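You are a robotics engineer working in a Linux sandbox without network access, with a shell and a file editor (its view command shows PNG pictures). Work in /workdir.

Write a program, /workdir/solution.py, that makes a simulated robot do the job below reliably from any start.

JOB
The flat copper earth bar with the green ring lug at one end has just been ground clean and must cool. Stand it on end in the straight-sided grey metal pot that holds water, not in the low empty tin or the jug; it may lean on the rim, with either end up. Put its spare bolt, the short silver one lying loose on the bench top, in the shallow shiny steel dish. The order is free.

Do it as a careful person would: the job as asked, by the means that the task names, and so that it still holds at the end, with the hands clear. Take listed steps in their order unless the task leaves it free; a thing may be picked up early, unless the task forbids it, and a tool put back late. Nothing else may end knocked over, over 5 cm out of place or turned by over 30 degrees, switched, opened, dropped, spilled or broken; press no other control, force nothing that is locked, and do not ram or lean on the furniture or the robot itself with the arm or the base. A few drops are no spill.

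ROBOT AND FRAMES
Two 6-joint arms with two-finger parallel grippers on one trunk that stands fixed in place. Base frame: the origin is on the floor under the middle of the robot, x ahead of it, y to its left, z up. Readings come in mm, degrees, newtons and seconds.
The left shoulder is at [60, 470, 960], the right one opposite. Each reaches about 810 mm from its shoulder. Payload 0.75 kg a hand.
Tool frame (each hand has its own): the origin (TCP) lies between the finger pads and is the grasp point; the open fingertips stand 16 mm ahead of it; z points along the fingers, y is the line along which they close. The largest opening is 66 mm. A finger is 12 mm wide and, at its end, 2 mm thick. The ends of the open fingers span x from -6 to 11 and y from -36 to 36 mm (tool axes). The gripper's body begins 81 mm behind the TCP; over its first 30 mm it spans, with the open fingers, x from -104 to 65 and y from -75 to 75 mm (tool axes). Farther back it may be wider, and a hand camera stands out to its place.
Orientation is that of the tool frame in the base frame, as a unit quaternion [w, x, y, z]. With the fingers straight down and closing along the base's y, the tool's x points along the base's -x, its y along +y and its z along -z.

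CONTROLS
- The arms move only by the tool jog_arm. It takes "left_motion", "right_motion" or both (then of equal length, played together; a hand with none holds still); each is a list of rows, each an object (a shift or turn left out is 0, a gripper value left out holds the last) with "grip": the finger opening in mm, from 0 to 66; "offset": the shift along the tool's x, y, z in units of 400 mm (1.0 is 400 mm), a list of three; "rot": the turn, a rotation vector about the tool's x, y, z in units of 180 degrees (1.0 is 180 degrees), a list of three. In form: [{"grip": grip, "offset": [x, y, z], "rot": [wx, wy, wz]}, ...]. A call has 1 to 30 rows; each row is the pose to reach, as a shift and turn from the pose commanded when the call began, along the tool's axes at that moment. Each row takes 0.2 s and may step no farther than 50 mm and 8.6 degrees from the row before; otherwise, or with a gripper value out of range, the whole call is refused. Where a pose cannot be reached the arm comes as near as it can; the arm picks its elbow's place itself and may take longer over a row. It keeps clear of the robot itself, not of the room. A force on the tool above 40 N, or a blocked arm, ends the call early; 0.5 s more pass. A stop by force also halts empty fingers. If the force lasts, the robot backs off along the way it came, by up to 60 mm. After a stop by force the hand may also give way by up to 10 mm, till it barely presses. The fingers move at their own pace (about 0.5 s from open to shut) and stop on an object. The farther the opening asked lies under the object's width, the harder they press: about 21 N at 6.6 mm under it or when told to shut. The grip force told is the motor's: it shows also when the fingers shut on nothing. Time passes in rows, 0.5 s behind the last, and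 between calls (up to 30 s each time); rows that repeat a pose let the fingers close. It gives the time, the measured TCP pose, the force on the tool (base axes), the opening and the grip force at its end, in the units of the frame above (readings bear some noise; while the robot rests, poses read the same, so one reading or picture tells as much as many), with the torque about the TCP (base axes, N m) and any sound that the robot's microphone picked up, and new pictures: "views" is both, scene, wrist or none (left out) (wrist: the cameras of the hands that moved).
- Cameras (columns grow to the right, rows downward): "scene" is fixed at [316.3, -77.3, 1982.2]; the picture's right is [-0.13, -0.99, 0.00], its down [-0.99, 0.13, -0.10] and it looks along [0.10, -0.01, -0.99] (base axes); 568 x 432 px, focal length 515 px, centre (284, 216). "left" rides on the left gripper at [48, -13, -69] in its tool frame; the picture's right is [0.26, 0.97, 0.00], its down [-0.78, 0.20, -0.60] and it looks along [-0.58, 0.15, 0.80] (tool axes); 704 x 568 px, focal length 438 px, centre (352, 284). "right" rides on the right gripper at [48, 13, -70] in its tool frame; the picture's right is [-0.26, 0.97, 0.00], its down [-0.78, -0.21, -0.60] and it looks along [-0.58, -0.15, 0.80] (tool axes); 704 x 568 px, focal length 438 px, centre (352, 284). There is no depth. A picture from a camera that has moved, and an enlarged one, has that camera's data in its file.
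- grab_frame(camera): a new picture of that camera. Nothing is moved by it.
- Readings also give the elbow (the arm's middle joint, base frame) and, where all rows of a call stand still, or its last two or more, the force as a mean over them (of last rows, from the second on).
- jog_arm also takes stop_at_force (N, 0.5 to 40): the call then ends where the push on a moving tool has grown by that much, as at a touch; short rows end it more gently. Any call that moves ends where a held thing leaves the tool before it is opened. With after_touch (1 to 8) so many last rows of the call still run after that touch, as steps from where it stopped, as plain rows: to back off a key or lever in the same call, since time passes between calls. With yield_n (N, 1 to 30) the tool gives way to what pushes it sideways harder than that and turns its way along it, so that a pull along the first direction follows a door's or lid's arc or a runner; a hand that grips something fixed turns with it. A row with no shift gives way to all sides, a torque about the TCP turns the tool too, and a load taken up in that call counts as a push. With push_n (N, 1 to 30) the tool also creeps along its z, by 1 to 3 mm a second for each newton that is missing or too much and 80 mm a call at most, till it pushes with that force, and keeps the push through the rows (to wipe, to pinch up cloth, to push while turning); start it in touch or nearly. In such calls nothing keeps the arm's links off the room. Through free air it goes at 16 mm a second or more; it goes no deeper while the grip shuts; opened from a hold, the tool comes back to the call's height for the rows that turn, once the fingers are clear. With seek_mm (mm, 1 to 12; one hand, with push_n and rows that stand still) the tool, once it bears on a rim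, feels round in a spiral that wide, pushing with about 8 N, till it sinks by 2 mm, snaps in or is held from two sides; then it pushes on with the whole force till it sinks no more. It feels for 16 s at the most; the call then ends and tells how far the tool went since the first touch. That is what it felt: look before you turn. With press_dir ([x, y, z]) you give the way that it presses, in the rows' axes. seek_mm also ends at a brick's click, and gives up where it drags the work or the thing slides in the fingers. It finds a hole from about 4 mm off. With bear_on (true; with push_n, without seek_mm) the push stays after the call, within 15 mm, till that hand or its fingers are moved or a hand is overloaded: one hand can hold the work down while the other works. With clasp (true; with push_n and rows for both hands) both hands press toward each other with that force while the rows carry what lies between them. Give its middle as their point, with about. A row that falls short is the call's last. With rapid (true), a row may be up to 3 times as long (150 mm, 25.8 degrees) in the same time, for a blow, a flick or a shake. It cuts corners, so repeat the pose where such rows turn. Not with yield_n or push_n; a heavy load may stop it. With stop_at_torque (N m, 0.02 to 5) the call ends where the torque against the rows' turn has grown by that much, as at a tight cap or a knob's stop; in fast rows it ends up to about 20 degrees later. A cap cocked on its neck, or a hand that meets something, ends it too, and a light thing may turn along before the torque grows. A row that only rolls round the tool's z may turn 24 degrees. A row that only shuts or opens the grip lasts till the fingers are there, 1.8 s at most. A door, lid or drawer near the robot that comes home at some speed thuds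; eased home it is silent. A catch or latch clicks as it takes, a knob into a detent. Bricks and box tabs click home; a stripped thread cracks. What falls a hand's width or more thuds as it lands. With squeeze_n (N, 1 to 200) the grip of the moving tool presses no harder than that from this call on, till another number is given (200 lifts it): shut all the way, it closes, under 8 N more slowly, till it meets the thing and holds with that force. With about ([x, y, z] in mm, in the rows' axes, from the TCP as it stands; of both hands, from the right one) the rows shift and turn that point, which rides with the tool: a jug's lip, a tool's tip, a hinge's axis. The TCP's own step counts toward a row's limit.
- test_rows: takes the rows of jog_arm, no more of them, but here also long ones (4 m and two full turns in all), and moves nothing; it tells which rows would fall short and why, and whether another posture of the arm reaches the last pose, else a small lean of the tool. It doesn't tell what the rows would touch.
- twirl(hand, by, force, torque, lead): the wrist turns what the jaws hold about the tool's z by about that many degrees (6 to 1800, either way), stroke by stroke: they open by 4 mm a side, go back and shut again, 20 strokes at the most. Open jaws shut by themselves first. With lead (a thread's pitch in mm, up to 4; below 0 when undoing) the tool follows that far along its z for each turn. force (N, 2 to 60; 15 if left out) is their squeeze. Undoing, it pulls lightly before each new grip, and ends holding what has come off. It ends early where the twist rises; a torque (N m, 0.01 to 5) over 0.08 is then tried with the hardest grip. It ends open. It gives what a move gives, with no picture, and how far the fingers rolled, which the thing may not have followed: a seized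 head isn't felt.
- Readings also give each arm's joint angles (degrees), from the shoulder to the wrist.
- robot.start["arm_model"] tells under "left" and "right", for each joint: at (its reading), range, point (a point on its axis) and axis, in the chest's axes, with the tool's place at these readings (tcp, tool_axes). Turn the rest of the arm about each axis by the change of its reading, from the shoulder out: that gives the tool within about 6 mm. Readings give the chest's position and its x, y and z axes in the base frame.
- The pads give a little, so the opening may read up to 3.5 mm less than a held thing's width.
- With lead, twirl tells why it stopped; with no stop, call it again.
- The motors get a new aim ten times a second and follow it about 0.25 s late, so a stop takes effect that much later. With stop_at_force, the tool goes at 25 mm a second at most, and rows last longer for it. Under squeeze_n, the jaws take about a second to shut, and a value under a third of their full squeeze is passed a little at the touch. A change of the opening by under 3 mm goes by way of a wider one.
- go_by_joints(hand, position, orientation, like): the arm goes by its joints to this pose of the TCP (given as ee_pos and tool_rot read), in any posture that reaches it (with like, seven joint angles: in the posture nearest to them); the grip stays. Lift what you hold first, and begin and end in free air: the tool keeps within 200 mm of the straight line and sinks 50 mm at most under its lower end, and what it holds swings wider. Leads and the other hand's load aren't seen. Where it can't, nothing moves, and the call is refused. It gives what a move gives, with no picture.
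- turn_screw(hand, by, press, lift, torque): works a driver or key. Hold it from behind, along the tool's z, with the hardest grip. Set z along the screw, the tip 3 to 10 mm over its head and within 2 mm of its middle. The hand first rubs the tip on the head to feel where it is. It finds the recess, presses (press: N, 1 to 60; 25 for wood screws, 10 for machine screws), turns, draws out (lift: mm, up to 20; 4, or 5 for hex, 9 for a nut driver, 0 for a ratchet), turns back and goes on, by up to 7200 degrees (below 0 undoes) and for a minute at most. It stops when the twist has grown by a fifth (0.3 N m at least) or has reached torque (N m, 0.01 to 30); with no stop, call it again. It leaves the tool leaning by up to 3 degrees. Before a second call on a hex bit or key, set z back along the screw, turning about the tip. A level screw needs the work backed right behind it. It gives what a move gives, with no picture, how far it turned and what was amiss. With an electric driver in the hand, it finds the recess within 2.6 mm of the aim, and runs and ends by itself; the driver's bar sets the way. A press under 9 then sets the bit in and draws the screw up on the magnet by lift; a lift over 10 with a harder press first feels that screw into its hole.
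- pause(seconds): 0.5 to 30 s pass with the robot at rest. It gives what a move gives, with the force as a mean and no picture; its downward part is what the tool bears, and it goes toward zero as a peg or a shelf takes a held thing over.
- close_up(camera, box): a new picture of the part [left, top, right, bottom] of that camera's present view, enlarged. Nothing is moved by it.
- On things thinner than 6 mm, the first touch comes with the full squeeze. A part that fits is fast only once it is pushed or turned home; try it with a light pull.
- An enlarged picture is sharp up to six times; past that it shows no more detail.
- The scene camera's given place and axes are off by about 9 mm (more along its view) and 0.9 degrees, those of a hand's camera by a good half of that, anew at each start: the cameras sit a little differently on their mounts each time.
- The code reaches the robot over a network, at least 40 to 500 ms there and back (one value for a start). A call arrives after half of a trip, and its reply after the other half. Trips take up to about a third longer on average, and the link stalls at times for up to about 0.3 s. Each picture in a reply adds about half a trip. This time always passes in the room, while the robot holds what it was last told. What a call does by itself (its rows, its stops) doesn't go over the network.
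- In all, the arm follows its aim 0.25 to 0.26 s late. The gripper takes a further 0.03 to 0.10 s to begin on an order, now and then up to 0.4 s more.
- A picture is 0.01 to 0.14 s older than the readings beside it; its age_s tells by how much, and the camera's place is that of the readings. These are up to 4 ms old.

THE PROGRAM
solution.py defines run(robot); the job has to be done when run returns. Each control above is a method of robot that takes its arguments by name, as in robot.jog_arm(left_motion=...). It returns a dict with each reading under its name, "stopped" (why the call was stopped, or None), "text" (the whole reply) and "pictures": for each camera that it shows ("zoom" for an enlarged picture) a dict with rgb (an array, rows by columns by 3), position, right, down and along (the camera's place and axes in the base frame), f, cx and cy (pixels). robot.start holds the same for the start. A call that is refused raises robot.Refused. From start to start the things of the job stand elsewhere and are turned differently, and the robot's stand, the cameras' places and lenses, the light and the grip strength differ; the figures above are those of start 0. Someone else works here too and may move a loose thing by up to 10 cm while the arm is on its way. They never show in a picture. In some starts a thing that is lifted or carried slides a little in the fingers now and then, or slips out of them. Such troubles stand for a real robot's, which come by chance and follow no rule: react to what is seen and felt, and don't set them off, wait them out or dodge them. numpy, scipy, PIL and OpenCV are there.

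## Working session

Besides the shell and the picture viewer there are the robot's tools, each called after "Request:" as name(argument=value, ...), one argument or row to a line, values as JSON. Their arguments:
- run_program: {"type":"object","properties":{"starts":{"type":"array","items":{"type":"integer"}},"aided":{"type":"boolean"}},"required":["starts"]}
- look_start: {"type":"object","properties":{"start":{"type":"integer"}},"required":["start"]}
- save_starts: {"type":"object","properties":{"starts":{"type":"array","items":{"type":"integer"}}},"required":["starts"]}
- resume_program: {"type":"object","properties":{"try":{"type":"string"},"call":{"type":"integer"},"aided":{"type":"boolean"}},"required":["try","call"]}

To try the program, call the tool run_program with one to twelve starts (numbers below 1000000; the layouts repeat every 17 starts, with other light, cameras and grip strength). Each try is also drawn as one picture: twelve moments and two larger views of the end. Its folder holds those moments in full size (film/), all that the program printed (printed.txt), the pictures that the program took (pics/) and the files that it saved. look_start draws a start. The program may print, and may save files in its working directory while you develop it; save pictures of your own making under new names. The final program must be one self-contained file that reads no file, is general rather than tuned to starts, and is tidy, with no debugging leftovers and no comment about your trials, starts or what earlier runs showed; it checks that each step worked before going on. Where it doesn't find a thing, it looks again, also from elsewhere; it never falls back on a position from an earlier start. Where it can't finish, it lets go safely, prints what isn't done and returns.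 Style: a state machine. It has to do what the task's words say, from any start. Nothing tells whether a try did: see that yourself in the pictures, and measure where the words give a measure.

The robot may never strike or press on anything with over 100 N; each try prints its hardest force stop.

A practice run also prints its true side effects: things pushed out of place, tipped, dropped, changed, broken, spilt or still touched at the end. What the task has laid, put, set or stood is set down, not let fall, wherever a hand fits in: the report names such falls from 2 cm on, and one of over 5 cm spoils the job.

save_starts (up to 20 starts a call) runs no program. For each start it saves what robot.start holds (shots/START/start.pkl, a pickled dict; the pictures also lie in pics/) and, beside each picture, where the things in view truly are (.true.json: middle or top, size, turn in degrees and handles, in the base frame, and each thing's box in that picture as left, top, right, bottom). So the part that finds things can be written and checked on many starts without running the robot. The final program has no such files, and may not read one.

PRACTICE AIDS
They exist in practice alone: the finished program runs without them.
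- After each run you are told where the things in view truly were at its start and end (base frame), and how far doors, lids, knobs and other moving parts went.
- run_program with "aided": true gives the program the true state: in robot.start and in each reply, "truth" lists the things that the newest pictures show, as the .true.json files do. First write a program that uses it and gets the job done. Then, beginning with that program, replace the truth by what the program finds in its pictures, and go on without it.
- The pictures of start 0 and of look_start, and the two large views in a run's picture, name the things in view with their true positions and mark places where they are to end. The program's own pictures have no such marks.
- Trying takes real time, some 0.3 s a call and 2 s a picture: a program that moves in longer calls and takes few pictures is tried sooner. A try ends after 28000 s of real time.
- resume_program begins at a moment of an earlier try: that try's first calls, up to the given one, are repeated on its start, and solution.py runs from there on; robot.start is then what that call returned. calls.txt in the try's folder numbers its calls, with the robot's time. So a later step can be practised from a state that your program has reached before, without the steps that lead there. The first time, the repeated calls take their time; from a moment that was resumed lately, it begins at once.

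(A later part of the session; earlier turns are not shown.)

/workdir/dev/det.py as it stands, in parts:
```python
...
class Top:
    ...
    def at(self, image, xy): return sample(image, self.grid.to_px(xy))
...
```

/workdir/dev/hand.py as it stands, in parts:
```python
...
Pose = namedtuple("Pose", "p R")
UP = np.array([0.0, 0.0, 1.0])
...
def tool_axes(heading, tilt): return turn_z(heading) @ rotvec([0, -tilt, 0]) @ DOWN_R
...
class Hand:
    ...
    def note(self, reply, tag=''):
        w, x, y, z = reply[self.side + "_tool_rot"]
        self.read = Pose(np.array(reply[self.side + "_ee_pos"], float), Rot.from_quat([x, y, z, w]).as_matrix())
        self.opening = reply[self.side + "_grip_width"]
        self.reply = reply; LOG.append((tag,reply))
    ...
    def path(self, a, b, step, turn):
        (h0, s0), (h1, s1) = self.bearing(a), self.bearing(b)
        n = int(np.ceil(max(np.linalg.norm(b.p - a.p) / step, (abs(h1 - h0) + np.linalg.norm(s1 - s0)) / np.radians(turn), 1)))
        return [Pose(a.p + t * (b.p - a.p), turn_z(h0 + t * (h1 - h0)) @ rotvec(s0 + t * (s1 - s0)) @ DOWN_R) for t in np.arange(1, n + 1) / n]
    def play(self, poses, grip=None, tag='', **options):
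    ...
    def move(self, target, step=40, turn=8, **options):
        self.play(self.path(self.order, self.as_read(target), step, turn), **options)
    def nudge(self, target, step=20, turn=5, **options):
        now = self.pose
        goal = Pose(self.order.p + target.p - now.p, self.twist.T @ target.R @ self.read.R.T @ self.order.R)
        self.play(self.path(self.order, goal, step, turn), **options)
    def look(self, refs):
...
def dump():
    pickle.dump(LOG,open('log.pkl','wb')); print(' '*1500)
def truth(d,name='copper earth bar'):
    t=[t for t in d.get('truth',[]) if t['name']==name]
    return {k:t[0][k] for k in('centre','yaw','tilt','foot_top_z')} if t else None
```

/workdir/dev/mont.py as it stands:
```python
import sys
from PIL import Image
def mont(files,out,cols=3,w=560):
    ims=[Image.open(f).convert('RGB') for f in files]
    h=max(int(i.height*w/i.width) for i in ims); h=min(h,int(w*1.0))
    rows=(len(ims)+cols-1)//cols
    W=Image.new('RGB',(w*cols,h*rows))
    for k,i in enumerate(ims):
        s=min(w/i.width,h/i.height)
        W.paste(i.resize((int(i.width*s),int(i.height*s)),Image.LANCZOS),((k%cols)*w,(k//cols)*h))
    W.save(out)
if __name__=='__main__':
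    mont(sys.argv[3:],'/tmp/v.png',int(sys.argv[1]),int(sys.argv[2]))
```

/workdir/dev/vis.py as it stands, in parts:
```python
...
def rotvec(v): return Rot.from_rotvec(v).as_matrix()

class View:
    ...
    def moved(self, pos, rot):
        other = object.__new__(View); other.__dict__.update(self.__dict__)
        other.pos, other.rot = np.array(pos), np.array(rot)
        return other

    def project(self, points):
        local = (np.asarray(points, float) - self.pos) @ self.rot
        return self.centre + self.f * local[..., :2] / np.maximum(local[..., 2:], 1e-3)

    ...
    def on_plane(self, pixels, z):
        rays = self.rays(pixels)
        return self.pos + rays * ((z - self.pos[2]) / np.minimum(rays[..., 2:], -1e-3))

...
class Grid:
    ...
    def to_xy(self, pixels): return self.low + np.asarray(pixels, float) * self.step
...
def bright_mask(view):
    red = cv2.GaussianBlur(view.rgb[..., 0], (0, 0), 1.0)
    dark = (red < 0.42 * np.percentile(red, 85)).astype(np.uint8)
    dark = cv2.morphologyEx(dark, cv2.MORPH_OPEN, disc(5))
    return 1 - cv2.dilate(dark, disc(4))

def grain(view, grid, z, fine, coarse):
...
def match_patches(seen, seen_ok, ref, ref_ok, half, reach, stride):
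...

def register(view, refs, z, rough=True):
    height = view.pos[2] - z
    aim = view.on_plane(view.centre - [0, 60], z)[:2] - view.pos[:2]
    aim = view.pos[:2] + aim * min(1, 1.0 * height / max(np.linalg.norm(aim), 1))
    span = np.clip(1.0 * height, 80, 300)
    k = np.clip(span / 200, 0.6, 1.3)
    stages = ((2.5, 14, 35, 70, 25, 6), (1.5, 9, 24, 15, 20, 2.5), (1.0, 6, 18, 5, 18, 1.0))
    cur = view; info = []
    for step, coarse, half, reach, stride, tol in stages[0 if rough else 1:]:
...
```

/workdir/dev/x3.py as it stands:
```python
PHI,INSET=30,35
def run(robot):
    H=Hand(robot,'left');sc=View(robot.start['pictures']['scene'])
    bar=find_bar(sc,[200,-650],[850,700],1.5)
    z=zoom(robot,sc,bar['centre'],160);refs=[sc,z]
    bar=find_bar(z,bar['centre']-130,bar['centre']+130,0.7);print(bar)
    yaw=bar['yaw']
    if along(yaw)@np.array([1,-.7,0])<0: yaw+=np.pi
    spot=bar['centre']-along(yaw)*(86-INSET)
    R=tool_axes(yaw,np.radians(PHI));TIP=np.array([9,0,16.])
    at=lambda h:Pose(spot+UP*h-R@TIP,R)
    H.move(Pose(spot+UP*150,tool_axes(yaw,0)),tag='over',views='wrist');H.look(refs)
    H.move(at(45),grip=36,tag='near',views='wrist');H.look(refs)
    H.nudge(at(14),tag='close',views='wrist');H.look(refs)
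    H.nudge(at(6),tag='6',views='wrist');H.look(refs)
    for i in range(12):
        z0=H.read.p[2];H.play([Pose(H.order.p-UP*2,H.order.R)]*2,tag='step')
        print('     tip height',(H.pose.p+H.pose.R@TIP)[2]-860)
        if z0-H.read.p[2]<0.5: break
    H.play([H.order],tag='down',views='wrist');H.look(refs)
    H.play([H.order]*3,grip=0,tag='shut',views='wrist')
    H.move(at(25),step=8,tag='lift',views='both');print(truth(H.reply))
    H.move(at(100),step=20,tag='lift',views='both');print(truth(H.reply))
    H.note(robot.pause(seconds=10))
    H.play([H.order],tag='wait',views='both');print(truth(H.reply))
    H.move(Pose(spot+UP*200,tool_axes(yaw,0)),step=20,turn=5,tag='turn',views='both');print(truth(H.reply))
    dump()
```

View /tmp/v2.png

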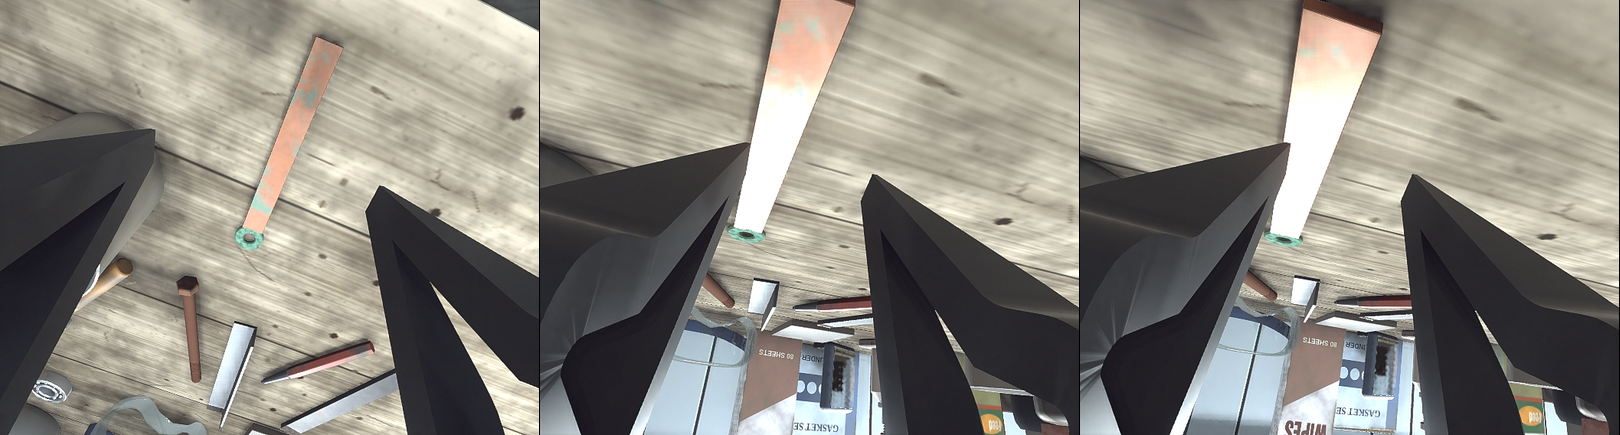

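```bash
cd /workdir/dev; python3 - <<'E'
s=open('vis.py').read()
s=s[:s.index('def register')]
s+='''
def footprint(view, z):
    """Corners of the part of the level z that the view shows clearly and from near by."""
    rows, cols = np.nonzero(bright_mask(view)[::8, ::8])
    points = view.on_plane(np.c_[cols, rows] * 8, z)[:, :2]
    away = np.linalg.norm(points - view.pos[:2], axis=1)
    height = view.pos[2] - z
    points = points[away < min(2.5 * height + 40, height + 170)]
    return (points.min(0), points.max(0)) if len(points) > 100 else None

def register(view, refs, z, rough=True, debug=None):
    k = np.clip((view.pos[2] - z) / 200, 0.5, 1.3)
    stages = ((2.5, 14, 32, 70 if rough else 30, 6), (1.5, 9, 24, 12, 2.5), (1.0, 6, 18, 5, 1.0))
    cur = view; info = []
    for step, coarse, half, reach, tol in stages:
        step, coarse, half, reach, tol = k * step, k * coarse, k * half, k * reach, k * tol
        box = footprint(cur, z)
        if box is None: return None, info
        grid = Grid(box[0] - reach, box[1] + reach, step)
        seen, seen_ok = grain(cur, grid, z, step, coarse)
        ref, ref_ok = np.zeros_like(seen), np.zeros_like(seen)
        for other in refs:
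            g, ok = grain(other, grid, z, step, coarse)
            ref, ref_ok = np.where(ok > 0, g, ref), np.maximum(ref_ok, ok)
        stride = max(int(np.sqrt(seen_ok.sum() / 300)), int(0.4 * half / step))
        m = match_patches(seen, seen_ok, ref, ref_ok, int(half / step), int(reach / step), stride)
        if debug is not None: debug.append((seen,ref,m))
        if len(m) < 12: return None, info + [len(m)]
        here, there = grid.to_xy(m[:, :2]), grid.to_xy(m[:, 2:4])
        pixels = cur.project(np.c_[here, np.full(len(m), z)])
        _, good = cv2.estimateAffinePartial2D(here, there, method=cv2.RANSAC, ransacReprojThreshold=1.5 * tol + 1)
        good = good.ravel() > 0
        def pose(x): return view.moved(view.pos + x[:3], rotvec(x[3:]) @ view.rot)
        def miss(x): return pose(x).on_plane(pixels, z)[:, :2] - there
        x = np.r_[cur.pos - view.pos, Rot.from_matrix(cur.rot @ view.rot.T).as_rotvec()]
        for _ in range(3):
            x = least_squares(lambda x: np.r_[miss(x)[good].ravel() / (0.5 * tol), x[:3] / 20, x[3:] / 0.06], x, loss='cauchy', x_scale=[1,1,1,.005,.005,.005]).x
            err = np.linalg.norm(miss(x), axis=1); good = err < 1.5 * tol
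        cur = pose(x); info.append((len(m), int(good.sum()), round(float(np.median(err)), 2)))
        if good.sum() < 12: return None, info
    return cur, info
'''
open('vis.py','w').write(s)
E
cat > t_reg2.py <<'E'
import sys,time
exec(open('vis.py').read()+open('det.py').read()+open('hand.py').read())
L=pickle.load(open(sys.argv[1]+'/log.pkl','rb'))
class Rb: start=L[0][1]
refs=[View(L[0][1]['pictures']['scene'])]+[View(d['pictures']['zoom']) for t,d in L if t=='zoom']
H=Hand(Rb,'left')
for tag,d in L[1:]:
    if tag not in('look','zoom') and 'left' in d['pictures']:
        H.note(d);print(tag,end=' ');t=time.time();H.look(refs);print('       tip',H.pose.p+H.pose.R@[9,0,16],'axes y',np.degrees(np.arcsin(H.pose.R[2,1])).round(1),round(time.time()-t,1))
E
python3 t_reg2.py ../runs/004_start2;python3 t_reg2.py ../runs/002_start2
```

```text
over mount [3.6 0.8 0.5] 0.7
  reg [ 3.9 -5.7  3.3] [-7.6  2.5  4.9] [(118, 101, 1.68), (155, 152, 0.29), (160, 147, 0.16)] pose [ 442.3  214.2 1017.3]
       tip [ 433.   210.8 1001.9] axes y -7.9 1.9
near   reg [ 1.9  4.6 -3.4] [-7.3  3.7  7.6] [(106, 76, 0.78), (224, 219, 0.2), (224, 206, 0.09)] pose [437.2 230.9 908.2]
       tip [436.5 231.  889.8] axes y 0.7 1.8
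close   reg [ 1.9  6.2 -4.1] [-7.   3.3  7.5] [(219, 206, 0.54), (249, 240, 0.18), (244, 224, 0.11)] pose [436.5 233.8 896.6]
       tip [436.9 233.8 878.3] axes y -0.1 2.7
6   reg [ 1.5  6.5 -4. ] [-6.9  3.3  7.7] [(193, 181, 0.6), (193, 183, 0.33), (243, 188, 0.14)] pose [436.  233.5 883.7]
       tip [436.1 233.6 865.3] axes y 0.4 1.3
down   reg [ 1.4  6.6 -4.1] [-6.9  3.3  7.7] [(191, 176, 0.51), (195, 188, 0.32), (245, 216, 0.18)] pose [437.2 232.7 883.4]
       tip [437.4 232.8 865. ] axes y 0.3 1.3
shut   reg [ 1.6  6.7 -3.9] [-6.9  3.3  7.7] [(195, 178, 0.37), (201, 200, 0.12), (244, 229, 0.06)] pose [437.9 230.8 883.4]
       tip [438.2 230.8 865. ] axes y 0.1 1.8
lift   reg [ 1.7  5.3 -4. ] [-6.9  3.2  7.7] [(196, 183, 0.26), (201, 199, 0.1), (212, 198, 0.07)] pose [433.4 233.3 883.9]
       tip [432.9 233.7 865.6] axes y 1.4 1.7
lift   reg [ 1.4  2.8 -5.5] [-7.4  3.4  6.3] [(162, 128, 0.48), (156, 140, 0.17), (146, 131, 0.08)] pose [436.7 230.3 955.8]
       tip [436.1 230.5 937.4] axes y 0.8 1.7
wait   reg [ 1.7  2.7 -5.2] [-7.5  3.5  6.3] [(155, 123, 0.58), (148, 129, 0.17), (137, 128, 0.09)] pose [437.8 230.  960.3]
       tip [437.4 230.  942. ] axes y 0.4 1.4
turn   reg [ 4.3 -4.  -2.9] [-7.6  2.4  3.9] [(131, 119, 1.38), (125, 100, 0.5), (124, 114, 0.2)] pose [ 437.2  224.6 1055.6]
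       tip [ 428.3  224.2 1039.5] axes y -0.6 1.0
over mount [3.2 1.1 0.1] 0.75
  reg [ 1.4 -1.1 -3.3] [-7.7  3.8  5.3] [(116, 81, 2.42), (141, 133, 0.31), (142, 137, 0.16)] pose [ 417.6  219.3 1010.8]
       tip [416.2 216.9 992.7] axes y -7.0 1.6
near   reg [ 3.1  3.6 -1.6] [-7.2  3.4  7.3] [(241, 213, 0.49), (227, 225, 0.16), (235, 212, 0.09)] pose [422.9 225.4 918.7]
       tip [422.3 222.7 900.5] axes y -7.8 2.2
dz10   reg [ 3.5  4.8 -2.3] [-6.9  3.2  7.8] [(245, 230, 0.88), (210, 195, 0.31), (252, 198, 0.2)] pose [421.5 225.9 886.8]
       tip [421.  223.4 868.6] axes y -7.5 1.6
dz-8   reg [ 2.8  5.4 -2.2] [-6.8  3.2  7.9] [(201, 188, 0.75), (210, 193, 0.32), (229, 179, 0.17)] pose [421.3 225.4 881.7]
       tip [421.2 223.  863.5] axes y -7.6 1.3
shut   reg [ 3.6  5.1 -2.2] [-7.   3.2  7.9] [(193, 166, 0.57), (199, 153, 0.26), (188, 154, 0.12)] pose [423.  227.  882.1]
       tip [422.8 224.4 864. ] axes y -7.8 1.5
lift   reg [ 3.   3.9 -3.2] [-7.   3.3  7.5] [(214, 196, 0.37), (224, 194, 0.16), (213, 186, 0.09)] pose [417.7 228.8 907.7]
       tip [417.  226.6 889.5] axes y -6.5 2.7
lift   reg [ 2.1  0.4 -5.8] [-7.7  3.7  5.4] [(124, 120, 0.9), (142, 137, 0.46), (142, 115, 0.18)] pose [ 416.6  223.6 1004. ]
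       tip [415.8 221.2 985.8] axes y -7.2 1.6
turn   reg [ 5.1 -0.2  0.1] [-7.   1.9  1.9] [(128, 128, 1.13), (135, 132, 0.51), (127, 110, 0.21)] pose [ 417.   227.2 1137.7]
       tip [ 404.5  224.4 1124.6] axes y -8.2 1.6
turn   reg [5.2 0.1 0.2] [-7.   1.9  1.9] [(140, 140, 0.77), (138, 135, 0.44), (129, 111, 0.24)] pose [ 416.9  227.3 1138.1]
       tip [ 404.4  224.4 1125. ] axes y -8.5 1.9
```

```bash
cd /workdir/dev; python3 - <<'E'
s=open('x3.py').read()
s=s.replace("H.nudge(at(6),tag='6',views='wrist');H.look(refs)","H.nudge(at(6),tag='6',views='wrist');H.look(refs);print('off',H.pose.p-at(6).p)")
s=s.replace("H.move(at(25),step=8","H.move(at(35),step=8")
open('x3.py','w').write(s)
E
cat vis.py det.py hand.py x3.py > ../solution.py
cat > last.sh <<'E'
#!/bin/bash
# last.sh START : folder of the newest run of a start
ls -d /workdir/runs/*_start$1 | tail -1
E
chmod +x last.sh
```

```text
(no output)
```

Request:
run_program(
  starts=[2],
  aided=true,
)

```text
start 2: the program ran to its end; ended at 43 s after 17 calls; force stops 0; side effects: earth strap is still touched; picture: runs/005_start2/film.png
truly, at the start (base frame, mm): copper earth bar middle [486.0, 226.0, 862.0], turned 2.0 degrees; quench pot middle [549.0, 103.0, 910.0], turned -175.0 degrees; bolt middle [482.0, -366.0, 868.0], turned 81.0 degrees; steel parts dish middle [470.0, -163.0, 881.0], turned -37.0 degrees
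truly, at the end (base frame, mm): copper earth bar middle [461.0, 210.0, 1011.0], turned -3.0 degrees; quench pot middle [549.0, 103.0, 910.0], turned -175.0 degrees; bolt middle [482.0, -366.0, 868.0], turned 81.0 degrees; steel parts dish middle [470.0, -163.0, 881.0], turned -37.0 degrees; long rusty bolt middle [705.0, 218.0, 870.0], turned 18.0 degrees; centre punch middle [685.0, 350.0, 866.0], turned -32.0 degrees; wheel dresser middle [701.0, 100.0, 869.0], turned -29.0 degrees; tool drawer middle [533.0, 87.0, 753.0], slid to 0.0 (shut 0.0, open 320.0); angle iron offcut middle [755.0, 275.0, 872.0], turned 7.0 degrees; sanding block middle [675.0, -75.0, 875.0], turned -32.0 degrees
truly, parts that move: tool drawer slides from 0 (shut) to 320 (open) mm: 0 at the start, 0 to 0 on the way, 0 at the end
[439.8 220.  879.9] lag=[ 1.5 -2.3  8.8] F=[-4.7, 5.3, 8.0] w=17.2 gf=24.9 q=[ 45.  16. 112. -46.  38.  72.] []
lift     t=27 true=[436.  222.2 898.1] lag=[ -2.8   0.6 -15.3] F=[0.8, -1.2, -10.3] w=17.3 gf=25.3 q=[ 45.  14. 110. -39.  42.  64.] []
{'centre': [481.0, 225.0, 880.0], 'yaw': 2.0, 'tilt': 1, 'foot_top_z': [876.0, 884.0]}
lift     t=29 true=[436.1 222.4 964.7] lag=[ -2.7   0.8 -13.7] F=[2.2, -0.6, -9.3] w=17.3 gf=25.0 q=[ 45.   8. 104. -33.  52.  55.] []
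{'centre': [481.0, 221.0, 943.0], 'yaw': 0.0, 'tilt': 5, 'foot_top_z': [933.0, 952.0]}
wait     t=41 true=[436.7 221.3 969.4] lag=[-2.1 -0.3 -9. ] F=[4.3, -3.5, -5.5] w=17.3 gf=24.9 q=[ 45.   8. 104. -33.  52.  55.] []
{'centre': [479.0, 219.0, 935.0], 'yaw': 0.0, 'tilt': 18, 'foot_top_z': [906.0, 964.0]}
turn     t=43 true=[ 439.   221.5 1061.2] lag=[-0.  -0.1  1.2] F=[-15.2, 10.8, -9.6] w=17.3 gf=25.3 q=[37. 20. 62. -7. 98. 31.] []
{'centre': [461.0, 210.0, 1011.0], 'yaw': -3.0, 'tilt': 47, 'foot_top_z': [947.0, 1075.0]}
```

```bash
cd /workdir; d=$(dev/last.sh 2); cut -c1-170 $d/printed.txt | head -24; cd $d/pics; python3 /workdir/dev/mont.py 3 500 $(ls *_left.png | tail -6)
```

```text
{'ring': array([563.4, 227.4, 860. ]), 'yaw': np.float64(3.187914538595156), 'centre': array([490., 224., 860.]), 'contrast': np.float32(0.1563435), 'ringness': 0.3037896
over     t=5 true=[ 438.8  220.1 1014. ] lag=[-0.2 -1.5  4. ] F=[1.9, -0.9, 5.7] w=65.8 gf=0.1 q=[33. 19. 74.  0. 87. 36.] []
mount [3.7 1.  0.4] 0.71
  reg [ 3.4 -6.1  3.4] [-7.5  2.5  4.8] [(118, 108, 1.58), (156, 152, 0.28), (161, 147, 0.15)] pose [ 442.2  214.  1017.4]
near     t=9 true=[439.2 220.8 915.2] lag=[ 0.3 -0.8 -8.2] F=[11.0, -9.6, -2.9] w=36.1 gf=0.1 q=[ 44.  13. 109. -38.  45.  64.] []
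  reg [ 2.2  4.5 -3.3] [-7.3  3.7  7.7] [(119, 86, 0.82), (227, 221, 0.19), (225, 209, 0.1)] pose [438.  231.4 908.5]
close    t=12 true=[439.2 222.4 904.1] lag=[ 0.7 -0.1  3.6] F=[2.4, -2.8, 3.9] w=36.1 gf=0.0 q=[ 45.  12. 112. -44.  40.  69.] []
  reg [ 2.4  6.7 -3.7] [-7.   3.6  7.5] [(250, 223, 0.41), (234, 231, 0.19), (246, 214, 0.12)] pose [439.4 224.6 903.7]
6        t=15 true=[438.6 222.2 886.9] lag=[0.5 0.5 6.1] F=[-1.0, 1.0, 4.6] w=36.1 gf=0.1 q=[ 45.  15. 112. -44.  39.  70.] []
  reg [ 2.8  7.3 -2.3] [-6.9  3.3  7.6] [(201, 181, 0.83), (227, 226, 0.33), (243, 191, 0.25)] pose [439.  222.8 888.3]
off [0.2 1.2 3.9]
step     t=18 true=[438.9 222.4 885.6] lag=[0.4 0.1 5.4] F=[-3.1, 3.8, 5.8] w=36.1 gf=0.0 q=[ 45.  15. 112. -45.  38.  71.] []
     tip height 7.2174164813884545
step     t=19 true=[439.3 221.7 883.9] lag=[ 0.8 -0.6  5.7] F=[-2.1, 2.2, 5.7] w=36.1 gf=0.0 q=[ 45.  15. 112. -45.  38.  71.] []
     tip height 5.517568324445051
step     t=20 true=[439.7 220.8 882.3] lag=[ 1.2 -1.5  6.1] F=[0.6, -0.7, 6.1] w=36.1 gf=0.2 q=[ 45.  16. 112. -45.  38.  72.] []
     tip height 3.91854152918836
step     t=21 true=[439.8 220.8 880.9] lag=[ 1.3 -1.5  6.7] F=[0.9, -2.6, 5.9] w=36.1 gf=0.0 q=[ 45.  16. 112. -46.  38.  72.] []
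     tip height 2.5196103127140077
step     t=22 true=[440.1 220.6 880.9] lag=[ 1.6 -1.7  8.7] F=[-5.0, 4.4, 10.7] w=36.5 gf=0.9 q=[ 45.  16. 112. -46.  38.  72.] []
     tip height 2.5208127582219504
down     t=23 true=[440.1 220.5 880.9] lag=[ 1.6 -1.8  8.7] F=[-5.1, 3.5, 11.0] w=36.5 gf=1.1 q=[ 45.  16. 112. -46.  38.  72.] []
  reg [ 2.6  7.3 -3.4] [-6.8  3.4  7.8] [(218, 197, 0.85), (203, 179, 0.4), (224, 169, 0.24)] pose [439.9 220.5 879.8]
shut     t=26 true=[439.8 220.  879.9] lag=[ 1.5 -2.3  8.8] F=[-4.7, 5.3, 8.0] w=17.2 gf=24.9 q=[ 45.  16. 112. -46.  38.  72.] []
```

View /tmp/v.png

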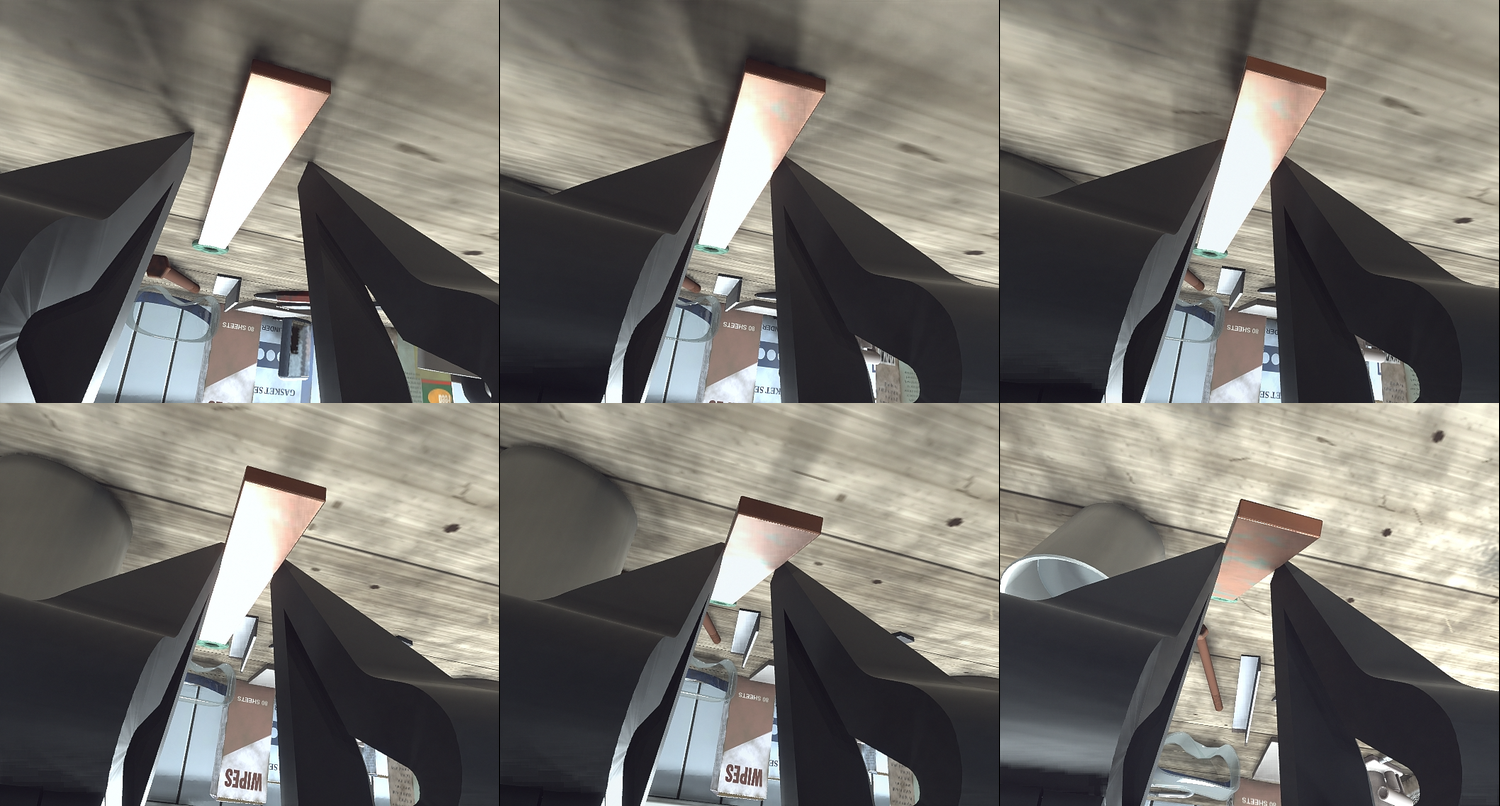

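```bash
cd /workdir/dev; cat $(./last.sh 2)/calls.txt | tail -8; cat > x4.py <<'E'
def run(robot):
    st=robot.start
    print(list(st.keys()))
    if 'arm_model' not in st: st['arm_model']=dict(left=dict(point=[0,[60,470,0]]))
    H=Hand(robot,'left')
    def rep(tag,**k):
        H.play([H.order]*k.pop('n',3),tag=tag,views='wrist',**k);d=H.robot.grab_frame(camera='scene') if truth(H.reply) is None else H.reply;print(truth(d))
    H.play([Pose(H.order.p+UP*20*i,H.order.R) for i in range(1,5)],tag='up')
    rep('25')
    for n in (12,8,5,3):
        rep(str(n),grip=0,squeeze_n=n,n=10)
    rep('hard',grip=0,squeeze_n=200)
    H.note(robot.pause(seconds=30));rep('wait')
    dump()
E
cat vis.py det.py hand.py x4.py > ../solution.py
```

```text
10 21.7 s jog_arm
11 22.6 s jog_arm
12 25.5 s jog_arm
13 27.4 s jog_arm
14 29.0 s jog_arm
15 39.8 s pause
16 40.6 s jog_arm
17 42.8 s jog_arm
```

Request:
resume_program(
  try="005_start2",
  call=14,
  aided=true,
)

```text
start 2: the program ran to its end; ended at 77 s after 9 calls; force stops 0; side effects: earth strap is still touched; picture: runs/006_start2/film.png
truly, at the start (base frame, mm): copper earth bar middle [486.0, 226.0, 862.0], turned 2.0 degrees; quench pot middle [549.0, 103.0, 910.0], turned -175.0 degrees; bolt middle [482.0, -366.0, 868.0], turned 81.0 degrees; steel parts dish middle [470.0, -163.0, 881.0], turned -37.0 degrees
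truly, at the end (base frame, mm): copper earth bar middle [435.0, 215.0, 980.0], turned -5.0 degrees; quench pot middle [549.0, 103.0, 910.0], turned -175.0 degrees; bolt middle [482.0, -366.0, 868.0], turned 81.0 degrees; steel parts dish middle [470.0, -163.0, 881.0], turned -37.0 degrees; long rusty bolt middle [705.0, 218.0, 870.0], turned 18.0 degrees; centre punch middle [685.0, 350.0, 866.0], turned -32.0 degrees; tool drawer middle [533.0, 87.0, 753.0], slid to 0.0 (shut 0.0, open 320.0); wheel dresser middle [701.0, 100.0, 869.0], turned -29.0 degrees; flat steel bar middle [735.0, 415.0, 863.0], turned -18.0 degrees; sanding block middle [675.0, -75.0, 875.0], turned -32.0 degrees
truly, parts that move: tool drawer slides from 0 (shut) to 320 (open) mm: 0 at the start, 0 to 0 on the way, 0 at the end
.  46.] []
{'centre': [449.0, 214.0, 979.0], 'yaw': -2.0, 'tilt': 66, 'foot_top_z': [901.0, 1058.0]}
5        t=40 true=[ 434.5  213.3 1051.6] lag=[ 0.9 -1.5  3. ] F=[4.5, -5.5, -3.0] w=17.7 gf=5.3 q=[ 45.   4.  92. -28.  65.  46.] []
{'centre': [449.0, 215.0, 980.0], 'yaw': -2.0, 'tilt': 66, 'foot_top_z': [901.0, 1059.0]}
3        t=43 true=[ 434.6  213.3 1052.2] lag=[ 1.  -1.5  3.6] F=[5.0, -5.0, -2.9] w=17.8 gf=2.8 q=[ 45.   4.  92. -28.  65.  46.] []
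{'centre': [434.0, 215.0, 975.0], 'yaw': -3.0, 'tilt': 80, 'foot_top_z': [890.0, 1060.0]}
hard     t=44 true=[ 434.7  213.4 1052.5] lag=[ 1.1 -1.4  3.9] F=[6.9, -6.9, -0.3] w=16.8 gf=24.9 q=[ 45.   4.  92. -28.  65.  46.] []
{'centre': [434.0, 215.0, 976.0], 'yaw': -3.0, 'tilt': 80, 'foot_top_z': [891.0, 1061.0]}
wait     t=76 true=[ 434.3  213.5 1056.7] lag=[ 0.7 -1.3  8.1] F=[2.1, -2.7, -2.3] w=16.8 gf=24.8 q=[ 45.   4.  92. -28.  64.  46.] []
{'centre': [435.0, 215.0, 980.0], 'yaw': -5.0, 'tilt': 80, 'foot_top_z': [895.0, 1065.0]}
```

```bash
cd /workdir; d=$(ls -d runs/* | tail -1); cut -c1-170 $d/printed.txt | head -24; cd $d/pics; python3 /workdir/dev/mont.py 3 500 $(ls *_left.png | tail -6)
```

```text
['stopped', 'text', 'time_s', 'left_ee_pos', 'left_tool_rot', 'left_ft_force', 'left_torque', 'left_grip_width', 'left_finger_force', 'left_joint angles', 'left_elbow', '
up       t=30 true=[ 434.4  212.8 1047.2] lag=[ 0.8 -2.  -1.4] F=[1.9, -1.5, -9.0] w=17.2 gf=25.2 q=[ 45.   5.  93. -28.  64.  46.] []
25       t=32 true=[ 434.4  212.4 1048.7] lag=[ 0.8 -2.4  0.1] F=[3.7, -3.4, -7.0] w=17.0 gf=25.1 q=[ 45.   4.  93. -28.  64.  46.] []
{'centre': [482.0, 214.0, 1026.0], 'yaw': -1.0, 'tilt': 1, 'foot_top_z': [1022.0, 1030.0]}
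12       t=35 true=[ 434.6  213.2 1049.8] lag=[ 1.  -1.6  1.2] F=[5.0, -5.9, -2.6] w=17.7 gf=11.8 q=[ 45.   4.  93. -28.  64.  46.] []
{'centre': [449.0, 214.0, 979.0], 'yaw': -2.0, 'tilt': 66, 'foot_top_z': [900.0, 1058.0]}
8        t=38 true=[ 434.3  213.1 1050.9] lag=[ 0.7 -1.7  2.3] F=[4.9, -2.6, -5.5] w=17.7 gf=7.6 q=[ 45.   4.  92. -28.  64.  46.] []
{'centre': [449.0, 214.0, 979.0], 'yaw': -2.0, 'tilt': 66, 'foot_top_z': [901.0, 1058.0]}
5        t=40 true=[ 434.5  213.3 1051.6] lag=[ 0.9 -1.5  3. ] F=[4.5, -5.5, -3.0] w=17.7 gf=5.3 q=[ 45.   4.  92. -28.  65.  46.] []
{'centre': [449.0, 215.0, 980.0], 'yaw': -2.0, 'tilt': 66, 'foot_top_z': [901.0, 1059.0]}
3        t=43 true=[ 434.6  213.3 1052.2] lag=[ 1.  -1.5  3.6] F=[5.0, -5.0, -2.9] w=17.8 gf=2.8 q=[ 45.   4.  92. -28.  65.  46.] []
{'centre': [434.0, 215.0, 975.0], 'yaw': -3.0, 'tilt': 80, 'foot_top_z': [890.0, 1060.0]}
hard     t=44 true=[ 434.7  213.4 1052.5] lag=[ 1.1 -1.4  3.9] F=[6.9, -6.9, -0.3] w=16.8 gf=24.9 q=[ 45.   4.  92. -28.  65.  46.] []
{'centre': [434.0, 215.0, 976.0], 'yaw': -3.0, 'tilt': 80, 'foot_top_z': [891.0, 1061.0]}
wait     t=76 true=[ 434.3  213.5 1056.7] lag=[ 0.7 -1.3  8.1] F=[2.1, -2.7, -2.3] w=16.8 gf=24.8 q=[ 45.   4.  92. -28.  64.  46.] []
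{'centre': [435.0, 215.0, 980.0], 'yaw': -5.0, 'tilt': 80, 'foot_top_z': [895.0, 1065.0]}
                                                                                                                                                                          
```

View /tmp/v.png

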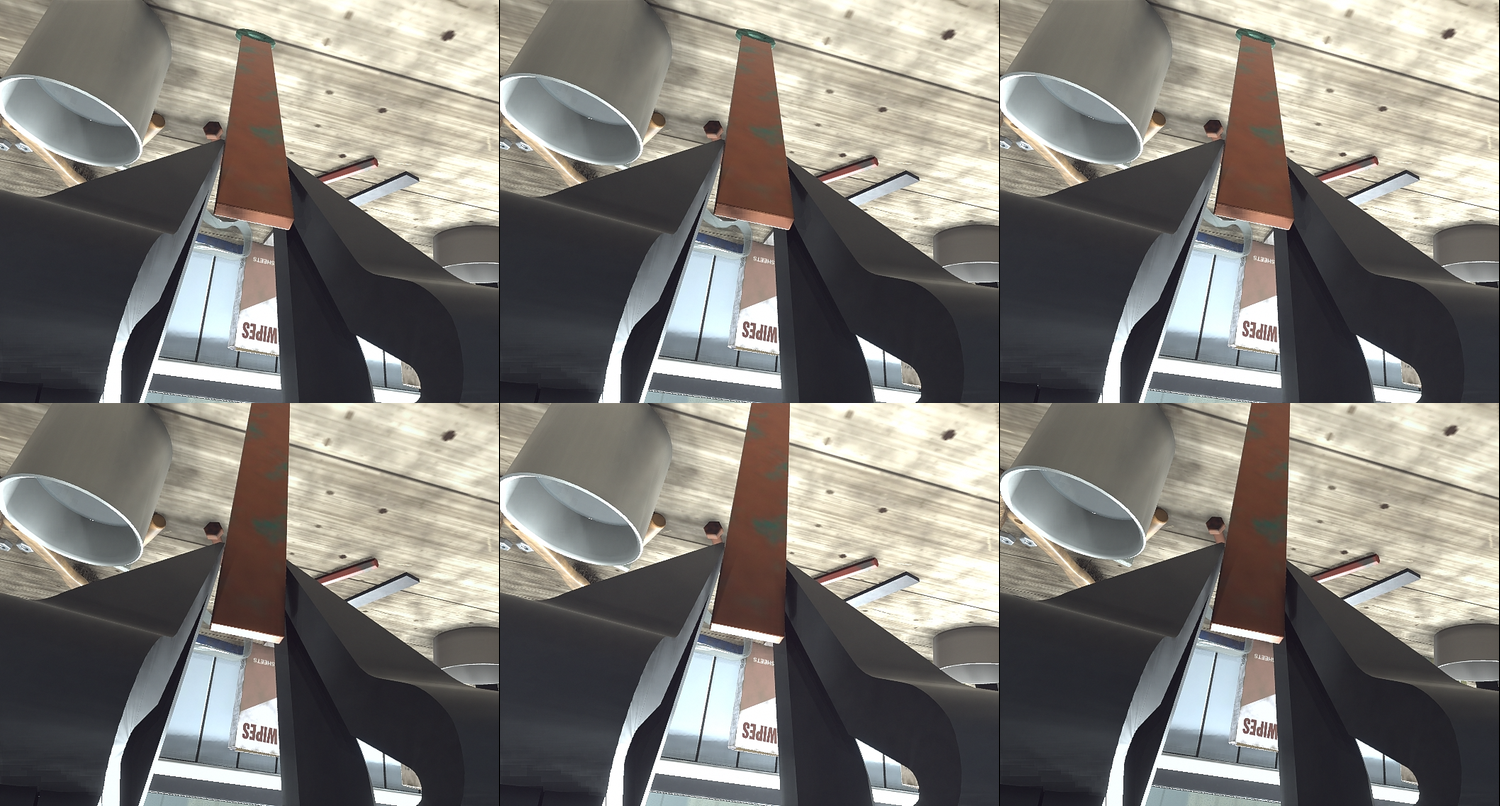

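```bash
cd /workdir/dev; python3 - <<'E'
s=open('x3.py').read()
s=s[:s.index("    H.play([H.order],tag='down'")]
s=s.replace("PHI,INSET=30,35","PHI=30").replace("    spot=","    INSET=35 if bar['centre'][0]<500 else 46\n    spot=")
s+='''
    H.play([H.order]*3,grip=0,tag='shut',squeeze_n=6)
    o=H.order
    for h in (50,90,125,160,190):
        H.play(H.path(H.order,Pose(o.p+UP*h,o.R),10,5),tag='lift',views='wrist');print(truth(H.reply))
    H.play([H.order]*3,grip=0,tag='hard',squeeze_n=200,views='wrist');print(truth(H.reply))
    H.move(Pose(spot+UP*220,tool_axes(yaw,np.radians(5))),step=20,turn=5,tag='turn',views='both');print(truth(H.reply))
    dump()
'''
open('x5.py','w').write(s)
E
cat vis.py det.py hand.py x5.py > ../solution.py
```

```text
(no output)
```

Request:
run_program(
  starts=[5,13],
  aided=true,
)

```text
start 5: the program ran to its end; ended at 36 s after 15 calls; force stops 0; side effects: none; picture: runs/007_start5/film.png
truly, at the start (base frame, mm): copper earth bar middle [473.0, 347.0, 862.0], turned -128.0 degrees; quench pot middle [396.0, 110.0, 910.0], turned -6.0 degrees; bolt middle [418.0, -252.0, 868.0], turned -169.0 degrees; steel parts dish middle [447.0, -136.0, 881.0], turned 95.0 degrees
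truly, at the end (base frame, mm): copper earth bar middle [472.0, 347.0, 862.0], turned -128.0 degrees; quench pot middle [396.0, 110.0, 910.0], turned -6.0 degrees; bolt middle [418.0, -252.0, 868.0], turned -169.0 degrees; steel parts dish middle [447.0, -136.0, 881.0], turned 95.0 degrees; centre punch middle [685.0, 300.0, 866.0], turned -32.0 degrees; long rusty bolt middle [705.0, 168.0, 870.0], turned 18.0 degrees; flat steel bar middle [735.0, 365.0, 863.0], turned -18.0 degrees; wheel dresser middle [701.0, 49.0, 869.0], turned -29.0 degrees; stone cover middle [425.0, 717.0, 975.0], turned to 0.0 degrees (shut 0.0, open 85.0); tool drawer middle [533.0, 37.0, 753.0], slid to 0.0 (shut 0.0, open 320.0)
truly, parts that move: tool drawer slides from 0 (shut) to 320 (open) mm: 0 at the start, 0 to 0 on the way, 0 at the end; stone cover turns from 0 (shut) to 85 (open) degrees: 0 at the start, 0 to 0 on the way, 0 at the end; grinding wheel turns from 0 (shut) to 360 (open) degrees: 0 at the start, 0 to 0 on the way, 0 at the end; stone cover catch turns from 0 (shut) to 90 (open) degrees: 0 at the start, 0 to 0 on the way, 0 at the end
 97.] []
{'centre': [472.0, 347.0, 862.0], 'yaw': -128.0, 'tilt': 0, 'foot_top_z': [860.0, 864.0]}
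lift     t=32 true=[ 446.1  309.4 1018.4] lag=[ -0.8  -1.1 -14.3] F=[0.6, -0.8, -8.0] w=0.3 gf=13.8 q=[ 38.  11.  90. -34.  83.  94.] []
{'centre': [472.0, 347.0, 862.0], 'yaw': -128.0, 'tilt': 0, 'foot_top_z': [860.0, 864.0]}
lift     t=33 true=[ 446.7  309.7 1049.5] lag=[ -0.2  -0.8 -13.2] F=[0.3, -0.8, -7.5] w=0.3 gf=14.0 q=[ 38.  10.  85. -34.  88.  90.] []
{'centre': [472.0, 347.0, 862.0], 'yaw': -128.0, 'tilt': 0, 'foot_top_z': [860.0, 864.0]}
hard     t=34 true=[ 446.6  309.6 1050. ] lag=[ -0.3  -0.9 -12.7] F=[1.4, -0.6, -6.7] w=0.3 gf=14.2 q=[ 38.  10.  85. -34.  88.  90.] []
{'centre': [472.0, 347.0, 862.0], 'yaw': -128.0, 'tilt': 0, 'foot_top_z': [860.0, 864.0]}
turn     t=36 true=[ 444.5  309.3 1081.4] lag=[-2.9  0.9  1.4] F=[-16.2, 8.3, -9.4] w=0.3 gf=13.6 q=[26. 10. 72. -8. 96. 77.] []
{'centre': [472.0, 347.0, 862.0], 'yaw': -128.0, 'tilt': 0, 'foot_top_z': [860.0, 864.0]}

start 13: the program ran to its end; ended at 42 s after 20 calls; force stops 0; side effects: earth strap is still touched; picture: runs/007_start13/film.png
truly, at the start (base frame, mm): copper earth bar middle [523.0, 325.0, 862.0], turned 148.0 degrees; quench pot middle [460.0, 76.0, 910.0], turned 3.0 degrees; bolt middle [443.0, -212.0, 868.0], turned 0.0 degrees; steel parts dish middle [428.0, -82.0, 881.0], turned 79.0 degrees
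truly, at the end (base frame, mm): copper earth bar middle [496.0, 347.0, 1031.0], turned 153.0 degrees; quench pot middle [460.0, 76.0, 910.0], turned 3.0 degrees; bolt middle [443.0, -212.0, 868.0], turned 0.0 degrees; steel parts dish middle [428.0, -82.0, 881.0], turned 79.0 degrees; centre punch middle [685.0, 350.0, 866.0], turned -32.0 degrees; long rusty bolt middle [705.0, 218.0, 870.0], turned 18.0 degrees; flat steel bar middle [735.0, 415.0, 863.0], turned -18.0 degrees; angle iron offcut middle [755.0, 275.0, 872.0], turned 7.0 degrees; wheel dresser middle [701.0, 99.0, 869.0], turned -29.0 degrees; tool drawer middle [533.0, 87.0, 753.0], slid to 0.0 (shut 0.0, open 320.0)
truly, parts that move: tool drawer slides from 0 (shut) to 320 (open) mm: 0 at the start, 0 to 0 on the way, 0 at the end; jack release valve turns from 0 (shut) to 180 (open) degrees: 0 at the start, 0 to 0 on the way, 0 at the end
re': [510.0, 335.0, 937.0], 'yaw': 149.0, 'tilt': 41, 'foot_top_z': [878.0, 995.0]}
lift     t=37 true=[ 489.1  309.1 1015.1] lag=[ -1.2  -0.2 -15.9] F=[0.8, 0.0, -9.6] w=17.6 gf=6.7 q=[ 11.  -1. 104.  13.  49. -29.] []
{'centre': [511.0, 335.0, 972.0], 'yaw': 149.0, 'tilt': 42, 'foot_top_z': [913.0, 1031.0]}
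lift     t=38 true=[ 490.6  308.9 1045.3] lag=[  0.3  -0.4 -15.7] F=[1.6, 0.0, -10.3] w=17.6 gf=5.5 q=[ 11.  -2.  99.  12.  54. -27.] []
{'centre': [513.0, 336.0, 1002.0], 'yaw': 149.0, 'tilt': 43, 'foot_top_z': [943.0, 1062.0]}
hard     t=40 true=[ 490.3  309.4 1048.2] lag=[ -0.    0.1 -12.8] F=[9.7, -1.7, -2.6] w=17.1 gf=28.2 q=[ 11.  -2.  99.  12.  54. -27.] []
{'centre': [513.0, 336.0, 1005.0], 'yaw': 149.0, 'tilt': 42, 'foot_top_z': [946.0, 1064.0]}
turn     t=41 true=[ 489.3  308.1 1078.9] lag=[-1.1  1.4 -1.1] F=[-16.7, 5.0, -10.4] w=17.1 gf=28.3 q=[ 15.  12.  71.   1.  90. -19.] []
{'centre': [496.0, 347.0, 1030.0], 'yaw': 153.0, 'tilt': 65, 'foot_top_z': [951.0, 1109.0]}
```

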